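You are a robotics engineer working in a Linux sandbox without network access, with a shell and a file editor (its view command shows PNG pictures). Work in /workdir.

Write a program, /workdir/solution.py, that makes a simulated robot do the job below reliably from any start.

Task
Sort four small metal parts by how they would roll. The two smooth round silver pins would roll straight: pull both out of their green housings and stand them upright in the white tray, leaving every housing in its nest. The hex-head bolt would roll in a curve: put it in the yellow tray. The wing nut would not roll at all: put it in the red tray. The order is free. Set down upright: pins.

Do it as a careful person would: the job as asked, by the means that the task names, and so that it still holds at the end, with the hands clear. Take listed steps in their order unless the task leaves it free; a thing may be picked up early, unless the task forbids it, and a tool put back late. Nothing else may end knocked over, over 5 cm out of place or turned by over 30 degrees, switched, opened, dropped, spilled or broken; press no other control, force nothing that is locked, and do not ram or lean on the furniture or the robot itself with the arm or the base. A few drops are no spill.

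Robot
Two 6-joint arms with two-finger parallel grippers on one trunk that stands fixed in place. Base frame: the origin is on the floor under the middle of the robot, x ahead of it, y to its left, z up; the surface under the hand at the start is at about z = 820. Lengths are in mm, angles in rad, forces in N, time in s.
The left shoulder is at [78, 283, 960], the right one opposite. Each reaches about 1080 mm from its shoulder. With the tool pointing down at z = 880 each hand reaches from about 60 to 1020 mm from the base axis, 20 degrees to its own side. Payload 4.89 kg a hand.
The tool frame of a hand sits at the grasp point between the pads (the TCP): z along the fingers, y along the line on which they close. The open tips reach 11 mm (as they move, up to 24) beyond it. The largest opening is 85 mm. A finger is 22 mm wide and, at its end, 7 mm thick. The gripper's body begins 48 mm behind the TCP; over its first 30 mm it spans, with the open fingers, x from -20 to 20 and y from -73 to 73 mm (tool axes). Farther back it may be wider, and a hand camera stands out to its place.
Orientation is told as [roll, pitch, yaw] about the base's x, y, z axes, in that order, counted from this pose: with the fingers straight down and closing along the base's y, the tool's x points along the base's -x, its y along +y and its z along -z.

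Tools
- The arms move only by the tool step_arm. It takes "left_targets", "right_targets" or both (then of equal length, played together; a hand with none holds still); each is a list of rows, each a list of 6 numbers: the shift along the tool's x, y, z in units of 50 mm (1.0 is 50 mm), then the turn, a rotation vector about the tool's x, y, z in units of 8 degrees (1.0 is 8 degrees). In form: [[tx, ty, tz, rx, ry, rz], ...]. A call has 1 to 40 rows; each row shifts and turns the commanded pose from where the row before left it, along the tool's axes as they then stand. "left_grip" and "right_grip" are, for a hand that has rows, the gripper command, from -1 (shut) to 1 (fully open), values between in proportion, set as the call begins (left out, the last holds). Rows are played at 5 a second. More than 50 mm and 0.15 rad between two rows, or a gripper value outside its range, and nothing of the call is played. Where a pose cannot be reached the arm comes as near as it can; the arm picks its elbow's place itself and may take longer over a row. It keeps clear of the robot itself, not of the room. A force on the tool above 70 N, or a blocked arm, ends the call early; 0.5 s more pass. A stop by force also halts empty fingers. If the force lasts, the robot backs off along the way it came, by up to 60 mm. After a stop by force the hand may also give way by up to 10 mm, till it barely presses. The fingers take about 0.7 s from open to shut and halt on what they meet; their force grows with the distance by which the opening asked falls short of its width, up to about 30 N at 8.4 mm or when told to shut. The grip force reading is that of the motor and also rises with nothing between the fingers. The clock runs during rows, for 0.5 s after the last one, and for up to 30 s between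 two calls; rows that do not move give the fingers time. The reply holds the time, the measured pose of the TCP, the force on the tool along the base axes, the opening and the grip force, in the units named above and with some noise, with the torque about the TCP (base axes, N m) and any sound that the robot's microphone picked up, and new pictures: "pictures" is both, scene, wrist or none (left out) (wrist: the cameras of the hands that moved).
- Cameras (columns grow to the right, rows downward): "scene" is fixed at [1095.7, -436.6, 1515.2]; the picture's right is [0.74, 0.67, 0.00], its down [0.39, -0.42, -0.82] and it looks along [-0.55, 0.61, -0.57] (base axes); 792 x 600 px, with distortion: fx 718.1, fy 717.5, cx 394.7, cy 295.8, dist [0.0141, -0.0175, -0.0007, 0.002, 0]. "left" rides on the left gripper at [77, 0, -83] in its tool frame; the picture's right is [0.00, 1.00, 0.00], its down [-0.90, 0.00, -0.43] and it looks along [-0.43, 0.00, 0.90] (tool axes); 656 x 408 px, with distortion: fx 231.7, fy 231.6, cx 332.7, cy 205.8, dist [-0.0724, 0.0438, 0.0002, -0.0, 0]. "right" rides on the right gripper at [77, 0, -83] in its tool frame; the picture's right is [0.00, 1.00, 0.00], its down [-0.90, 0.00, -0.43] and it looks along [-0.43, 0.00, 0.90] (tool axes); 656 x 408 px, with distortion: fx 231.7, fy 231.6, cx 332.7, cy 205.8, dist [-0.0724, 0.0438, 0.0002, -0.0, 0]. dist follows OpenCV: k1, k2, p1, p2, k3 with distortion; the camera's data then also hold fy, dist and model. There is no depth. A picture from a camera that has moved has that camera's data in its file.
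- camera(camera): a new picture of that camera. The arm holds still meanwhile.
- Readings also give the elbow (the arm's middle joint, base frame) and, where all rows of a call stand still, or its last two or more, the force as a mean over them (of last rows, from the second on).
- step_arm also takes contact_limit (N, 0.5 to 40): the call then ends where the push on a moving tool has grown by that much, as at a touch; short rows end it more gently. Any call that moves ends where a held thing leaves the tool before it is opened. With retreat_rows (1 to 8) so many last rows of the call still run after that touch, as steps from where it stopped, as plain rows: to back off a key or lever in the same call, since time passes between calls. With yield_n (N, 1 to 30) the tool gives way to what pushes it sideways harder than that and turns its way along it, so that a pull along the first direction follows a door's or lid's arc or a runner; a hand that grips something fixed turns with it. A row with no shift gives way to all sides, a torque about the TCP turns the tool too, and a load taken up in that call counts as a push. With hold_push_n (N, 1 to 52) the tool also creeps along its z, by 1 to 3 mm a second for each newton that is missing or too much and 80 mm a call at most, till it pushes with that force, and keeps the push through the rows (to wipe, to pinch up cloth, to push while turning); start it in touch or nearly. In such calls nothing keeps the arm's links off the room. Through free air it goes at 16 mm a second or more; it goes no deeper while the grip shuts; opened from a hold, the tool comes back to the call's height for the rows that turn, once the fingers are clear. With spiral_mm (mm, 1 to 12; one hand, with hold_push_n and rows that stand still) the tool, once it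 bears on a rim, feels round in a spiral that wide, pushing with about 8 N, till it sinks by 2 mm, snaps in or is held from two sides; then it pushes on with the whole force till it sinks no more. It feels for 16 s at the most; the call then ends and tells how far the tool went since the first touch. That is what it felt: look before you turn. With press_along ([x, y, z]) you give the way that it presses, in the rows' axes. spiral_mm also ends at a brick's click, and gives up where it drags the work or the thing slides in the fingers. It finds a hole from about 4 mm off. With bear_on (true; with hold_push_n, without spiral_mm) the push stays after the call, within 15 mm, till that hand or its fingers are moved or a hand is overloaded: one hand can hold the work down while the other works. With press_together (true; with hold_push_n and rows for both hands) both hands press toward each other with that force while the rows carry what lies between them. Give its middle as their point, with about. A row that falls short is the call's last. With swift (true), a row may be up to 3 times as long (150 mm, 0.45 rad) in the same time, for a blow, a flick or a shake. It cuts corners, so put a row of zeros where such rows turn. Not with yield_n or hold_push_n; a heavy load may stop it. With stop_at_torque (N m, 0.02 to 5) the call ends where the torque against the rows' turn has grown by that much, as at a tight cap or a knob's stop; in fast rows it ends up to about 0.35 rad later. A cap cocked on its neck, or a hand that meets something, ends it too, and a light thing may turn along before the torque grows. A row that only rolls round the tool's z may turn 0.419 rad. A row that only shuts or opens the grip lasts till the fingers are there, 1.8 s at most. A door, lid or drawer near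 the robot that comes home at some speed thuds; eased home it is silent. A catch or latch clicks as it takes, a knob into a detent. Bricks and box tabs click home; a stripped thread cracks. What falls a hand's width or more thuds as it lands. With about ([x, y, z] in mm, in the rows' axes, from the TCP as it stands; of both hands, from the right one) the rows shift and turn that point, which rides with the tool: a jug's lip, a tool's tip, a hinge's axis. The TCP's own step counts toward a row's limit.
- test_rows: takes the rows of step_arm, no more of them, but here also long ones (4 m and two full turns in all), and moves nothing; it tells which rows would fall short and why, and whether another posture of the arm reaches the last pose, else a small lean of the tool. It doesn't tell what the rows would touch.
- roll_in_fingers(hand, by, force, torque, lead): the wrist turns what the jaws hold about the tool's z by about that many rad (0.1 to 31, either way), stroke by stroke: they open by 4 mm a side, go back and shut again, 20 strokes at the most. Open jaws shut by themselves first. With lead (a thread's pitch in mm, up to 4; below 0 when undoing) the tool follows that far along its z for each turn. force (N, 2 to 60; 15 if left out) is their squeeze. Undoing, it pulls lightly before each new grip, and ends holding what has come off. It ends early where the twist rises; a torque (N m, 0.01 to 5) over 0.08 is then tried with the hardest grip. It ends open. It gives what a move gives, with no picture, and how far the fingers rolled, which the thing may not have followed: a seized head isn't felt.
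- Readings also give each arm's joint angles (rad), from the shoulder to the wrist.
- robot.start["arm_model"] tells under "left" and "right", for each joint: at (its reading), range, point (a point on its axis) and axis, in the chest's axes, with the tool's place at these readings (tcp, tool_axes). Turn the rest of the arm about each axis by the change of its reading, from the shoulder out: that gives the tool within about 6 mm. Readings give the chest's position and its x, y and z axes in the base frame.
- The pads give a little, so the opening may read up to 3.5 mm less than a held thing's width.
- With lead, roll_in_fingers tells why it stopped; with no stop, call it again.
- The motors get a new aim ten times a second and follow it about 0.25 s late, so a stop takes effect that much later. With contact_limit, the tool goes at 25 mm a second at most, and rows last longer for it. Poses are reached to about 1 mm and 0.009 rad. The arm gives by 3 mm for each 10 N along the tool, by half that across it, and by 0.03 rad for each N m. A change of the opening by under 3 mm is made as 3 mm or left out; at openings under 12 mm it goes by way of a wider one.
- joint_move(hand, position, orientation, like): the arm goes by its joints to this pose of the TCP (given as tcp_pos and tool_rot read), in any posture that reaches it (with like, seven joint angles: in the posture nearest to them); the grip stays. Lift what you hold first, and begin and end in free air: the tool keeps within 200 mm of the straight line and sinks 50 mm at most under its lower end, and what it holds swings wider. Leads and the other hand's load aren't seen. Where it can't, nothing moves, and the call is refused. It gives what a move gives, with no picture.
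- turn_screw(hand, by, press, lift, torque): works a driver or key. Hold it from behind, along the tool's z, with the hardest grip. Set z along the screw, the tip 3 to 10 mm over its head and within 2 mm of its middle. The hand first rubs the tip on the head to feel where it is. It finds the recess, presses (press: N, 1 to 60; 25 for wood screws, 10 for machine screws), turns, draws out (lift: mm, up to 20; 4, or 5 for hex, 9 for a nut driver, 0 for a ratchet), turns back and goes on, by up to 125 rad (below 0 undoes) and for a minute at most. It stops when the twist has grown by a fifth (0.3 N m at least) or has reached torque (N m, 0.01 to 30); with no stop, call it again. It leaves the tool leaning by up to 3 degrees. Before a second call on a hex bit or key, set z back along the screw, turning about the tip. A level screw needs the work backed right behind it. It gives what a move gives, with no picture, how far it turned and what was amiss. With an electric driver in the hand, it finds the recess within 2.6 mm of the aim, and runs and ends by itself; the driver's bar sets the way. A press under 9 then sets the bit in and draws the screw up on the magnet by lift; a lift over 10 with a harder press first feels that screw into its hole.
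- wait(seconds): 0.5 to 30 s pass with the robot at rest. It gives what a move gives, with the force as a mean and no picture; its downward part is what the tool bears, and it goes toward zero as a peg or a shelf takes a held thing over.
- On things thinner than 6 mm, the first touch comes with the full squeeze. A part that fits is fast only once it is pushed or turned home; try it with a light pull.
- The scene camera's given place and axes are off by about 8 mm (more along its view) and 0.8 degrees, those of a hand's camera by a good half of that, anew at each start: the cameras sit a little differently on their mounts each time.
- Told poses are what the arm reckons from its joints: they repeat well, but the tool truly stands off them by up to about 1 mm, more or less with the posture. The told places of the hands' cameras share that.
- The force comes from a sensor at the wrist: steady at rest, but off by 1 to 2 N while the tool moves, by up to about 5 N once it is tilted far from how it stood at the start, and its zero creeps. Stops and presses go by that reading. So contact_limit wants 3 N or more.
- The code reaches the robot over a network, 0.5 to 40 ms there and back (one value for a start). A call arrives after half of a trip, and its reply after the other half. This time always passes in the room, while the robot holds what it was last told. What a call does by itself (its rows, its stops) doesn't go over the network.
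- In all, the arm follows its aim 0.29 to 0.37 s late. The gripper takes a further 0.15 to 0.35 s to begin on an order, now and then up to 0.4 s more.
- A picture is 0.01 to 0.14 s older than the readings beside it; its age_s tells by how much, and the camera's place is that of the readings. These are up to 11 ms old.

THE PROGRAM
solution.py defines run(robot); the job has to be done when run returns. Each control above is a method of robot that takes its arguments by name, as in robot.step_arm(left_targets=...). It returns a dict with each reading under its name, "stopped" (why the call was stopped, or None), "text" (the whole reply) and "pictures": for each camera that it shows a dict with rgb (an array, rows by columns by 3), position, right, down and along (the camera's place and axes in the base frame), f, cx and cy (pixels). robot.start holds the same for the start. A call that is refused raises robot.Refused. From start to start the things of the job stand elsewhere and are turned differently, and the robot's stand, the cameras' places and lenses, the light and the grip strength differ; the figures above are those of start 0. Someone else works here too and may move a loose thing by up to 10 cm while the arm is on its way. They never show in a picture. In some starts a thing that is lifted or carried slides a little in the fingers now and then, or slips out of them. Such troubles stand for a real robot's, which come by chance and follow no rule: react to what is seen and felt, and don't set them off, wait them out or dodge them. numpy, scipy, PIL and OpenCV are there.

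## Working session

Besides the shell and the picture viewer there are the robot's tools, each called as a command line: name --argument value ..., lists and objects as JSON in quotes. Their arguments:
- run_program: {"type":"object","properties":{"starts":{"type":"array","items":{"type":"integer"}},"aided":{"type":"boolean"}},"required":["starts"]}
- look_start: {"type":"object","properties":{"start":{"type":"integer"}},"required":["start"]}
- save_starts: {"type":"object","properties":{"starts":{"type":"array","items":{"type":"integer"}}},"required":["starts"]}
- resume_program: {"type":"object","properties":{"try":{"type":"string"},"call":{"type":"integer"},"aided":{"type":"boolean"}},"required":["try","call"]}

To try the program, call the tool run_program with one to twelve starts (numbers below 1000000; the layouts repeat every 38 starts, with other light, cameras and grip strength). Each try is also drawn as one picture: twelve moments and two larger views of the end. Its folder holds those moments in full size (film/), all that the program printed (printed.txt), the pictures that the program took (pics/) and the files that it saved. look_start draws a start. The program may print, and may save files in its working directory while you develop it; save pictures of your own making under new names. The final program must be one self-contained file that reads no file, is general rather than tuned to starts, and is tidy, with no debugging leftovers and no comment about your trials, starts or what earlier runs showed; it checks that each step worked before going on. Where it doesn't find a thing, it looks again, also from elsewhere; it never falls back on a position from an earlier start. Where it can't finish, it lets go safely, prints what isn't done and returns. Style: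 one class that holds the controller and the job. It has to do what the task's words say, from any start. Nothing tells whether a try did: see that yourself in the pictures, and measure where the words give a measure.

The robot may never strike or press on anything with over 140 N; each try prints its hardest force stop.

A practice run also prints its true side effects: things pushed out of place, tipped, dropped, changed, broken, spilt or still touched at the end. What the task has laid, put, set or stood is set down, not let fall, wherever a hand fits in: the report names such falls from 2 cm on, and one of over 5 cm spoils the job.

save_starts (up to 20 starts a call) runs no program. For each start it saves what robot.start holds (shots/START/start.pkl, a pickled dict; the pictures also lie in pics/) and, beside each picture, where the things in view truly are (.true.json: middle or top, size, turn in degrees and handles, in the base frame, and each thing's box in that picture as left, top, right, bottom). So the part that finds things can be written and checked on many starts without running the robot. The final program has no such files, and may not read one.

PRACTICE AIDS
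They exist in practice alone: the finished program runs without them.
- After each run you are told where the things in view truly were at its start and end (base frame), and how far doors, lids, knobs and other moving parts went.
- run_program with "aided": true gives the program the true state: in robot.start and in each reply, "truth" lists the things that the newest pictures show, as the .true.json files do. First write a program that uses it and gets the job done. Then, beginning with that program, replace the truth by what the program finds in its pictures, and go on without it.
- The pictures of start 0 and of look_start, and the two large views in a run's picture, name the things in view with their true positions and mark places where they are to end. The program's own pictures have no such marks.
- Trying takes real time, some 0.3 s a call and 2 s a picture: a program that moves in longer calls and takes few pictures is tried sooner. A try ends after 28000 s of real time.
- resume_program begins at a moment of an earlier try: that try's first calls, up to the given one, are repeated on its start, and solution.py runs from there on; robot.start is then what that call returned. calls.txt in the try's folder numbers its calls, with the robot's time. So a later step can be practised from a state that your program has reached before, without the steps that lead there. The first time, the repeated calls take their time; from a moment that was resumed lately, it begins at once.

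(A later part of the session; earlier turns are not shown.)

```bash
cd /workdir && sed -n 800,1187p solution.py
```

```text
            fits.append(fit_mount(self.look_from(np.array([320.0, y, 1000.0]), tool_axes(pitch=0.44))))
            if fits[-1][1] > 0.4:
                break
        self.mount = max(fits, key=lambda fit: fit[1])[0]

    def find_trays(self):
        found = {}
        for x, y in ((560, 30), (470, 130), (580, -100), (450, -100), (560, 130)):
            view = self.look_from(np.array([x, y, 1120.0]), tool_axes())
            for colour in TRAY_COLOURS:
                pose = found[colour] if colour in found else find_tray(view, colour)
                if pose is not None:
                    found[colour] = pose
            self.trays.update(found)
            if len(found) == len(TRAY_COLOURS):
                return
        raise LookupError("a tray was not found")

    def check_tray(self, colour):
        """See from close by that a tray still stands where it did, or else find it anew."""
        if fit_tray(self.look(), colour, self.trays[colour], hidden=0.6)[1] < 0.5:
            self.find_trays()

    def tray_row(self):
        return np.median(list(self.trays.values()), 0)

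    def tray_under(self, point):
        return next((colour for colour, tray in self.trays.items() if outside_tray(tray, point) < 0), None)

    def spot_part(self, name, view, half=160):
        """The part's flat pose if the view shows it in a tray or on the open table before them."""
        shortest, longest = PARTS[name].lengths
        front = self.tray_row()[0] - TRAY_HALF[0]
        poses = [pose for pose, length in find_islands(view, self.trays.values(), half)
                 if shortest < length < longest and (pose[0] < front or self.tray_under(pose))]
        return min(poses, key=lambda pose: flat_distance(pose, view.tcp), default=None)

    def spot_near(self, name, place):
        """Look for a part from close by: from right over a place, where no wall hides it, then from either side."""
        for shift in (60, 0, 110):
            pose = self.spot_part(name, self.look_from(at(place, 950) + [shift, 0, 0], tool_axes()))
            if pose is not None:
                return pose
        return None

    # ------------------------------------------------------------ bolt and wing nut

    def find_part(self, name):
        """Look over the table and into the trays; gives the part's pose, confirmed from close by."""
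        places = [(470, 50, 1080), (430, 270, 1000), (430, -170, 1000), (430, 50, 1000)]
        places += [(tray[0] + 50, tray[1], 1000) for tray in self.trays.values()]
        places += [(330, y, 950) for y in (-250, -50, 150, 350)]
        for position in places:
            view = self.look_from(np.array(position, float), tool_axes(pitch=0.26 * (position[0] < 500)))
            pose = self.spot_part(name, view, (300, 450))
            if pose is not None:
                pose = self.spot_near(name, pose)
            if pose is not None:
                return pose
        raise LookupError(f"the {name} was not found")

    def hover_over(self, name, pose):
        """Come down over a part, following it until it is seen to lie still."""
        for _ in range(5):
            self.move(at(pose, 930), tool_axes(yaw=pose[2]), opening=PART_OPENING)
            if self.feel(at(pose, 890)):
                raise RuntimeError("something is in the way")
            seen = self.spot_part(name, self.look())
            if seen is None:
                seen = self.spot_near(name, pose)
            if seen is None:
                break
            turn = line_angle(seen[2] - pose[2])
            if flat_distance(seen, pose) < 8 and abs(turn) < 0.2:
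                return np.array([*seen[:2], pose[2] + turn])
            pose = seen
        raise RuntimeError("it is no longer where it was")

    def take_part(self, name, pose):
        """Grip a part in the way that leaves the fingers room; gives that grasp."""
        def room(grasp):
            fingers = np.vstack([hand_balls(gap) for gap in np.linspace(grasp.width, grasp.opening, 6)])
            return min(5.0, *self.clearance(fingers, [(grasp.tcp + 3 * UP, grasp.axes)]))

        pose = self.hover_over(name, pose)
        grasps = part_grasps(pose, np.mean(PARTS[name].lengths), TRAY_FLOOR_Z if self.tray_under(pose) else TABLE_Z)
        grasp = max(grasps, key=lambda grasp: room(grasp) - grasp.cost)
        if room(grasp) < -1:
            raise LookupError(f"the fingers cannot get at the {name}")
        self.move(at(grasp.tcp, 885), grasp.axes, opening=grasp.opening)
        if self.feel(grasp.tcp) > 4:
            raise RuntimeError("a finger landed on something")
        self.grip()
        return grasp

    def sort_part(self, name):
        """Carry a part low over the table to the front of its own tray, and set it down inside."""
        colour, pose = PARTS[name].tray, self.find_part(name)
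        if self.tray_under(pose) == colour:
            return
        grasp = self.take_part(name, pose)
        z = TRAY_RIM_Z + MARGIN + 1 + grasp.height
        turn = np.copysign(np.pi / 2, tool_angles(grasp.axes)[2])
        axes = tool_axes(yaw=turn if grasp.endwise != PARTS[name].broadside else 0.0)
        front = np.minimum(at(self.trays[colour], z), [self.tray_row()[0] - TRAY_HALF[0] - 50, np.inf, np.inf])
        self.move(at(self.tcp, z), step=20.0)
        self.move(front, axes, 25.0)
        self.move(at(self.trays[colour], z), axes, 25.0)
        self.check_tray(colour)
        self.move(at(self.trays[colour], z), axes, 25.0)
        self.set_down(TRAY_FLOOR_Z + grasp.height)
        if not self.is_sorted(name):
            raise RuntimeError("it is not in its tray")

    def is_sorted(self, name):
        colour = PARTS[name].tray
        pose = self.spot_near(name, self.trays[colour] - [30, 0, 0])
        return pose is not None and self.tray_under(pose) == colour

    # ------------------------------------------------------------ pins

    def find_rack(self):
        for shift in ((100, 40), (100, -60), (160, 0), (40, 0)):
            self.move(at(self.tray_row(), 1030) - [60, 0, 0], leaning_axes())
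            self.rack = find_rack(self.look_from(at(self.tray_row()[:2] + shift, 1050), leaning_axes()))
            if self.rack is not None:
                self.last_known = [make_pin(at(self.rack, COLLAR_Z), UP, number) for number in range(PIN_COUNT)]
                return
        raise LookupError("the green housings were not found")

    def free_space(self, points):
        return room_distance(points, self.rack, self.trays.values(), self.stood + self.other_pins)

    def clearance(self, balls, poses):
        """At each of some poses, the least distance from the room of balls that ride with the tool."""
        centres = np.array([position + balls[:, :3] @ axes.T for position, axes in poses])
        return (self.free_space(centres) - balls[:, 3]).min(1)

    def look_down(self, position):
        """A picture from the leaning hand, whose camera then looks almost straight down."""
        return hide_rims(self.look_from(position, leaning_axes()), self.trays.values())

    def check_stood(self):
        """Look at each pin that was stood, and keep in mind only those that still stand in the tray."""
        pins, self.stood = self.stood, []
        for pin in pins:
            for shift in ((-10, -5, 0), (-30, -45, 0)):
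                view = self.look_from(at(pin.centre, 950) + shift, leaning_axes())
                top, support = fit_top([view], pin.centre + PIN_LENGTH / 2 * UP, 12)
                if support > 0.52 and self.tray_under(top) == "white":
                    self.stood.append(make_pin(top - PIN_LENGTH / 2 * UP, UP, pin.number))
                    break

    def unseen_pins(self):
        seen = {pin.number for pin in self.stood + self.other_pins}
        return [pin for pin in self.last_known if pin.number not in seen]

    def add_pin(self, pin):
        """Number a pin after the nearest one last known, and work out which of its like ends is the top.

        A pin falls away from its lower end; one that stands a length away from its fall has gone right over.
        """
        last = min(self.unseen_pins(), key=lambda last: flat_distance(last.centre, pin.centre))
        sign = np.copysign(1, last.axis[2])
        behind = at(last.centre - 1.5 * PIN_LENGTH * sign * last.axis, pin_rims(pin.centre, pin.axis)[:, 2].min())
        sign *= np.copysign(1, (pin.centre - behind) @ pin.axis)
        if last.falling and last.upright and pin.upright and flat_distance(last.centre, pin.centre) > 0.9 * PIN_LENGTH:
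            sign = -sign
        self.last_known[last.number] = make_pin(pin.centre, sign * pin.axis, last.number)
        self.other_pins.append(self.last_known[last.number])

    def find_loose_pin(self, last, views):
        """Look closely at where a pin was last, and at what has changed round there, and add that pin."""
        below = at(last, 840 if self.free_space(at(last, 870)) > 0 else 915)
        best, best_support = None, 0.8
        for guess in [below, *changed_places(views, last[:2], self.free_space)]:
            spots = [at(guess, 972) + shift for shift in ((-20, -5, 0), (-50, -70, 0))]
            if flat_distance(guess, SHOULDER) < 1090 and all(clears_post(self.rack, s, leaning_axes()) for s in spots):
                pin, support = fit_pin([*map(self.look_down, spots), *views], guess, self.free_space)
                support += 0.2 * (flat_distance(pin.centre, last) < 30)
                if support > best_support and self.free_space(pin.centre) > 5:
                    best, best_support = pin, support
            if best_support > 1.1:
                break
        if best:
            self.add_pin(best)

    def survey(self, shifts):
        return [self.look_down(at(self.rack[:2] + shift, 1030)) for shift in shifts]

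    def housings_seated(self):
        views = self.survey(SURVEY[:2])
        return np.max([housing_support(view, green_share(view), self.rack) for view in views], 0).min() > 0.45

    def find_pins(self):
        """The pins that have not been stood in the white tray yet."""
        views = self.survey(SURVEY[:2] if self.first_survey else SURVEY)
        self.first_survey = self.first_survey or views
        fits = [fit_top(views[:2], at(nest, NEST_Z + PIN_LENGTH), 5) for nest in place(NESTS, self.rack)[0]]
        self.other_pins = []
        for top, support in sorted(fits, key=lambda fit: -fit[1])[:PIN_COUNT - len(self.stood)]:
            if support > 0.5:
                self.add_pin(make_pin(top - PIN_LENGTH / 2 * UP))
        if self.unseen_pins():
            self.find_trays()
            self.check_stood()
            views = self.survey(SURVEY)
            for view, before in zip(views, self.first_survey):
                mark_changes(view, before)
            for last in self.unseen_pins():
                self.find_loose_pin(last.centre, views)
        if not self.other_pins:
            raise LookupError("a pin was not found")
        return self.other_pins

    def choose_grasp(self, pins):
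        """The grasp within reach that leaves the fingers most room and has not failed before."""
        self.move(at(self.trays["white"], CLEAR_Z), within=20.0)
        ranked = []
        for pin in pins:
            self.other_pins = [other for other in pins if other is not pin]
            for grasp, play in product(pin_grasps(pin), (12.0, 7.0, 4.0)):
                way = [(grasp.tcp + 5 * UP + far * grasp.back, grasp.axes) for far in range(0, 61, 12)]
                closing = np.vstack([hand_balls(grasp.width + gap) for gap in np.arange(0, 2 * play, 6)])
                room = min(*self.clearance(hand_balls(grasp.width + 2 * play), way),
                           *self.clearance(closing, way[:1]), play)
                misses = sum(np.linalg.norm(grasp.tcp - tcp) < 5 and grasp.axes[:, 1] @ across > 0.95
                             for tcp, across in self.misses)
                merit = min(room, 5) + room / 50 - grasp.cost - 3 * misses - pin.centre[0] / 1000
                if room > -1.5:
                    ranked.append((merit, grasp, grasp.width + 2 * play))
        for _, grasp, opening in sorted(ranked, key=lambda entry: -entry[0]):
            hover = grasp.tcp + 55 * grasp.back
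            if self.can_follow(*((position, grasp.axes) for position in
                                 (self.tcp, at(hover, max(hover[2], CLEAR_Z)), hover, grasp.tcp))):
                self.other_pins = [other for other in pins if other is not grasp.pin]
                return grasp, opening
        raise LookupError("the fingers cannot get at a pin")

    def take_pin(self, grasp, opening):
        hover, target = grasp.tcp + 55 * grasp.back, grasp.tcp
        self.move(self.tcp, grasp.axes, opening=opening)
        self.move(at(hover, max(hover[2], CLEAR_Z)), grasp.axes)
        self.move(hover, grasp.axes)
        if grasp.pin.upright:
            expected = grasp.pin.centre + PIN_LENGTH / 2 * UP
            top, support = fit_top([self.look()], expected, 8)
            if support < 0.45:
                raise RuntimeError("the pin is no longer where it was")
            target = target + top - expected
            self.move(target + 25 * UP, grasp.axes)
        self.misses.append((target, grasp.axes[:, 1]))
        short = self.feel(target)
        if short > 5:
            self.move(hover, step=10.0)
            raise RuntimeError("a finger landed on something")
        if short:
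            self.move(self.tcp + 2 * grasp.back)
        self.grip()
        if not -4 < self.gap - grasp.width < 1.5:
            self.gripping = False
            self.set_fingers(opening)
            self.move(hover, step=10.0)
            raise RuntimeError("the fingers did not close on the pin alone")
        self.misses.pop()
        self.grasp = grasp

    def top_in_hand(self, grasp):
        """How high over the TCP the top of the held, upright pin is seen, or None."""
        expected = self.tcp + self.axes @ grasp.offset + PIN_LENGTH / 2 * UP
        top, support = fit_top([self.look()], expected - 10 * UP, 4, 16)
        return top[2] - self.tcp[2] if support > 0.35 else None

    def lift_pin(self, grasp):
        """Draw the pin out; gives how far it may have slid in the fingers without that being seen."""
        before = self.top_in_hand(grasp) if grasp.pin.upright else None
        self.move(self.tcp + (COLLAR_Z - NEST_Z + MARGIN + 2) * grasp.back, step=10.0)
        after = None if before is None else self.top_in_hand(grasp)
        if after is None:
            return SLIDE
        grasp.offset = grasp.offset - max(before - after, 0.0) * UP @ self.axes
        return 0.0

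    def carry(self, load, stops, floor, slide=SLIDE):
        """Carry a load slowly past some stops, low over a floor and the room, so that a slip is a short fall."""
        way = poses_through([(at(position, 0), axes) for position, axes in [(self.tcp, self.axes), *stops]], 9.0, 0.1)
        heights = []
        for position, axes in way:
            slid = load - [*(slide * axes[2]), 0]
            levels = floor + MARGIN - (slid[:, :3] @ axes[2]).min() + np.arange(0.0, 160.0, 3.0)
            room = self.clearance(np.vstack([hand_balls(self.gap), load, slid]),
                                  [(at(position, z), axes) for z in levels])
            heights.append(np.max(levels[room < MARGIN] + 3.0, initial=levels[0]))
        steps = np.arange(len(way))
        ramps = (np.array(heights) - 12.0 * (np.abs(steps - steps[:, None]) - 1).clip(0)).max(1)
        *via, goal = [(at(position, z), axes) for (position, axes), z in zip(way, ramps)]
        self.move(*goal, step=16.0, via=via)

    def choose_place(self, grasp, load):
        """The place in the white tray, within reach, that leaves the hand and its load most room."""
        balls, ranked = np.vstack([hand_balls(grasp.width + 20), load]), []
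        for spot in pin_places(grasp, self.trays["white"]):
            room = min(*self.clearance(balls, [(spot.tcp + 8 * UP, spot.axes)]), 7.5)
            turn = abs(tool_angles(spot.axes)[2] - tool_angles(self.axes)[2])
            if room > 0:
                ranked.append((room - spot.cost - turn / 10, spot))
        for _, spot in sorted(ranked, key=lambda entry: -entry[0]):
            if self.can_follow((spot.tcp + 30 * UP, spot.axes), (spot.tcp, spot.axes)):
                return spot
        raise RuntimeError("no place in the tray suits this grasp")

    def put_pin(self, grasp, slide):
        """Bring the held pin between the housings to the white tray, and set it down there."""
        rims = pin_rims(grasp.offset, grasp.top)
        load, offset = np.c_[rims, np.zeros(len(rims))], self.axes @ grasp.offset
        entry = place(np.array([[38.0, 0.0, 0.0]]), self.trays["white"])[0, 0]
        *corners, goal = [(at(point - offset, self.tcp[2]), self.axes)
                          for point in [*lane_route(self.rack, self.tcp + offset, entry), entry]]
        if corners and self.can_follow(corners[0]):
            self.carry(load, corners[:1], COLLAR_Z + 2, slide)
        self.carry(load, [*corners[1:], goal] if self.can_follow(*corners[1:], goal) else [goal], TRAY_RIM_Z)
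        self.check_tray("white")
        spot = self.choose_place(grasp, load)
        self.carry(load, [(spot.tcp, spot.axes)], TRAY_FLOOR_Z)
        self.set_down(spot.tcp[2])
        self.move(self.tcp + 60 * UP, step=20.0)
        if spot.pin.upright:
            self.stood.append(spot.pin)

    def stand_pins(self):
        for _ in range(3 * PIN_COUNT):
            if len(self.stood) == PIN_COUNT:
                return
            grasp, opening = self.choose_grasp(self.find_pins())
            self.take_pin(grasp, opening)
            self.put_pin(grasp, self.lift_pin(grasp))
            self.check_stood()

    # ------------------------------------------------------------ the job

    def attempt(self, name):
        """Work on a part or on the pins until that has succeeded, withdrawing after each failure."""
        for _ in range(ATTEMPTS):
            try:
                return self.sort_part(name) if name in PARTS else self.stand_pins()
            except (RuntimeError, self.robot.Refused) as trouble:
                print(f"{name}: {trouble}")
                self.withdraw()
                self.find_trays()
            except LookupError as missing:
                return print(missing)

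    def inspect(self):
        """Look into the trays and over the rack; gives the names of the things that are not where they belong."""
        undone = [name for name in PARTS if not self.is_sorted(name)]
        self.check_stood()
        if len(self.stood) < PIN_COUNT:
            undone.append("pins")
        if not self.housings_seated():
            undone.append("housings")
        return undone

    def run(self):
        undone = STEPS
        for _ in range(ROUNDS):
            try:
                if self.mount is None:
                    self.prepare()
                self.find_trays()
                if self.rack is None:
                    self.find_rack()
                for name in STEPS:
                    if name in undone:
                        self.attempt(name)
                undone = self.inspect()
            except (RuntimeError, LookupError, ValueError, self.robot.Refused) as trouble:
                print(trouble)
            try:
                self.withdraw()
            except (RuntimeError, self.robot.Refused) as trouble:
                print(f"the hand is not clear: {trouble}")
            if not undone:
                return print("done")
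        print("not done:", ", ".join(undone))


def run(robot):
    Sorter(robot).run()
```

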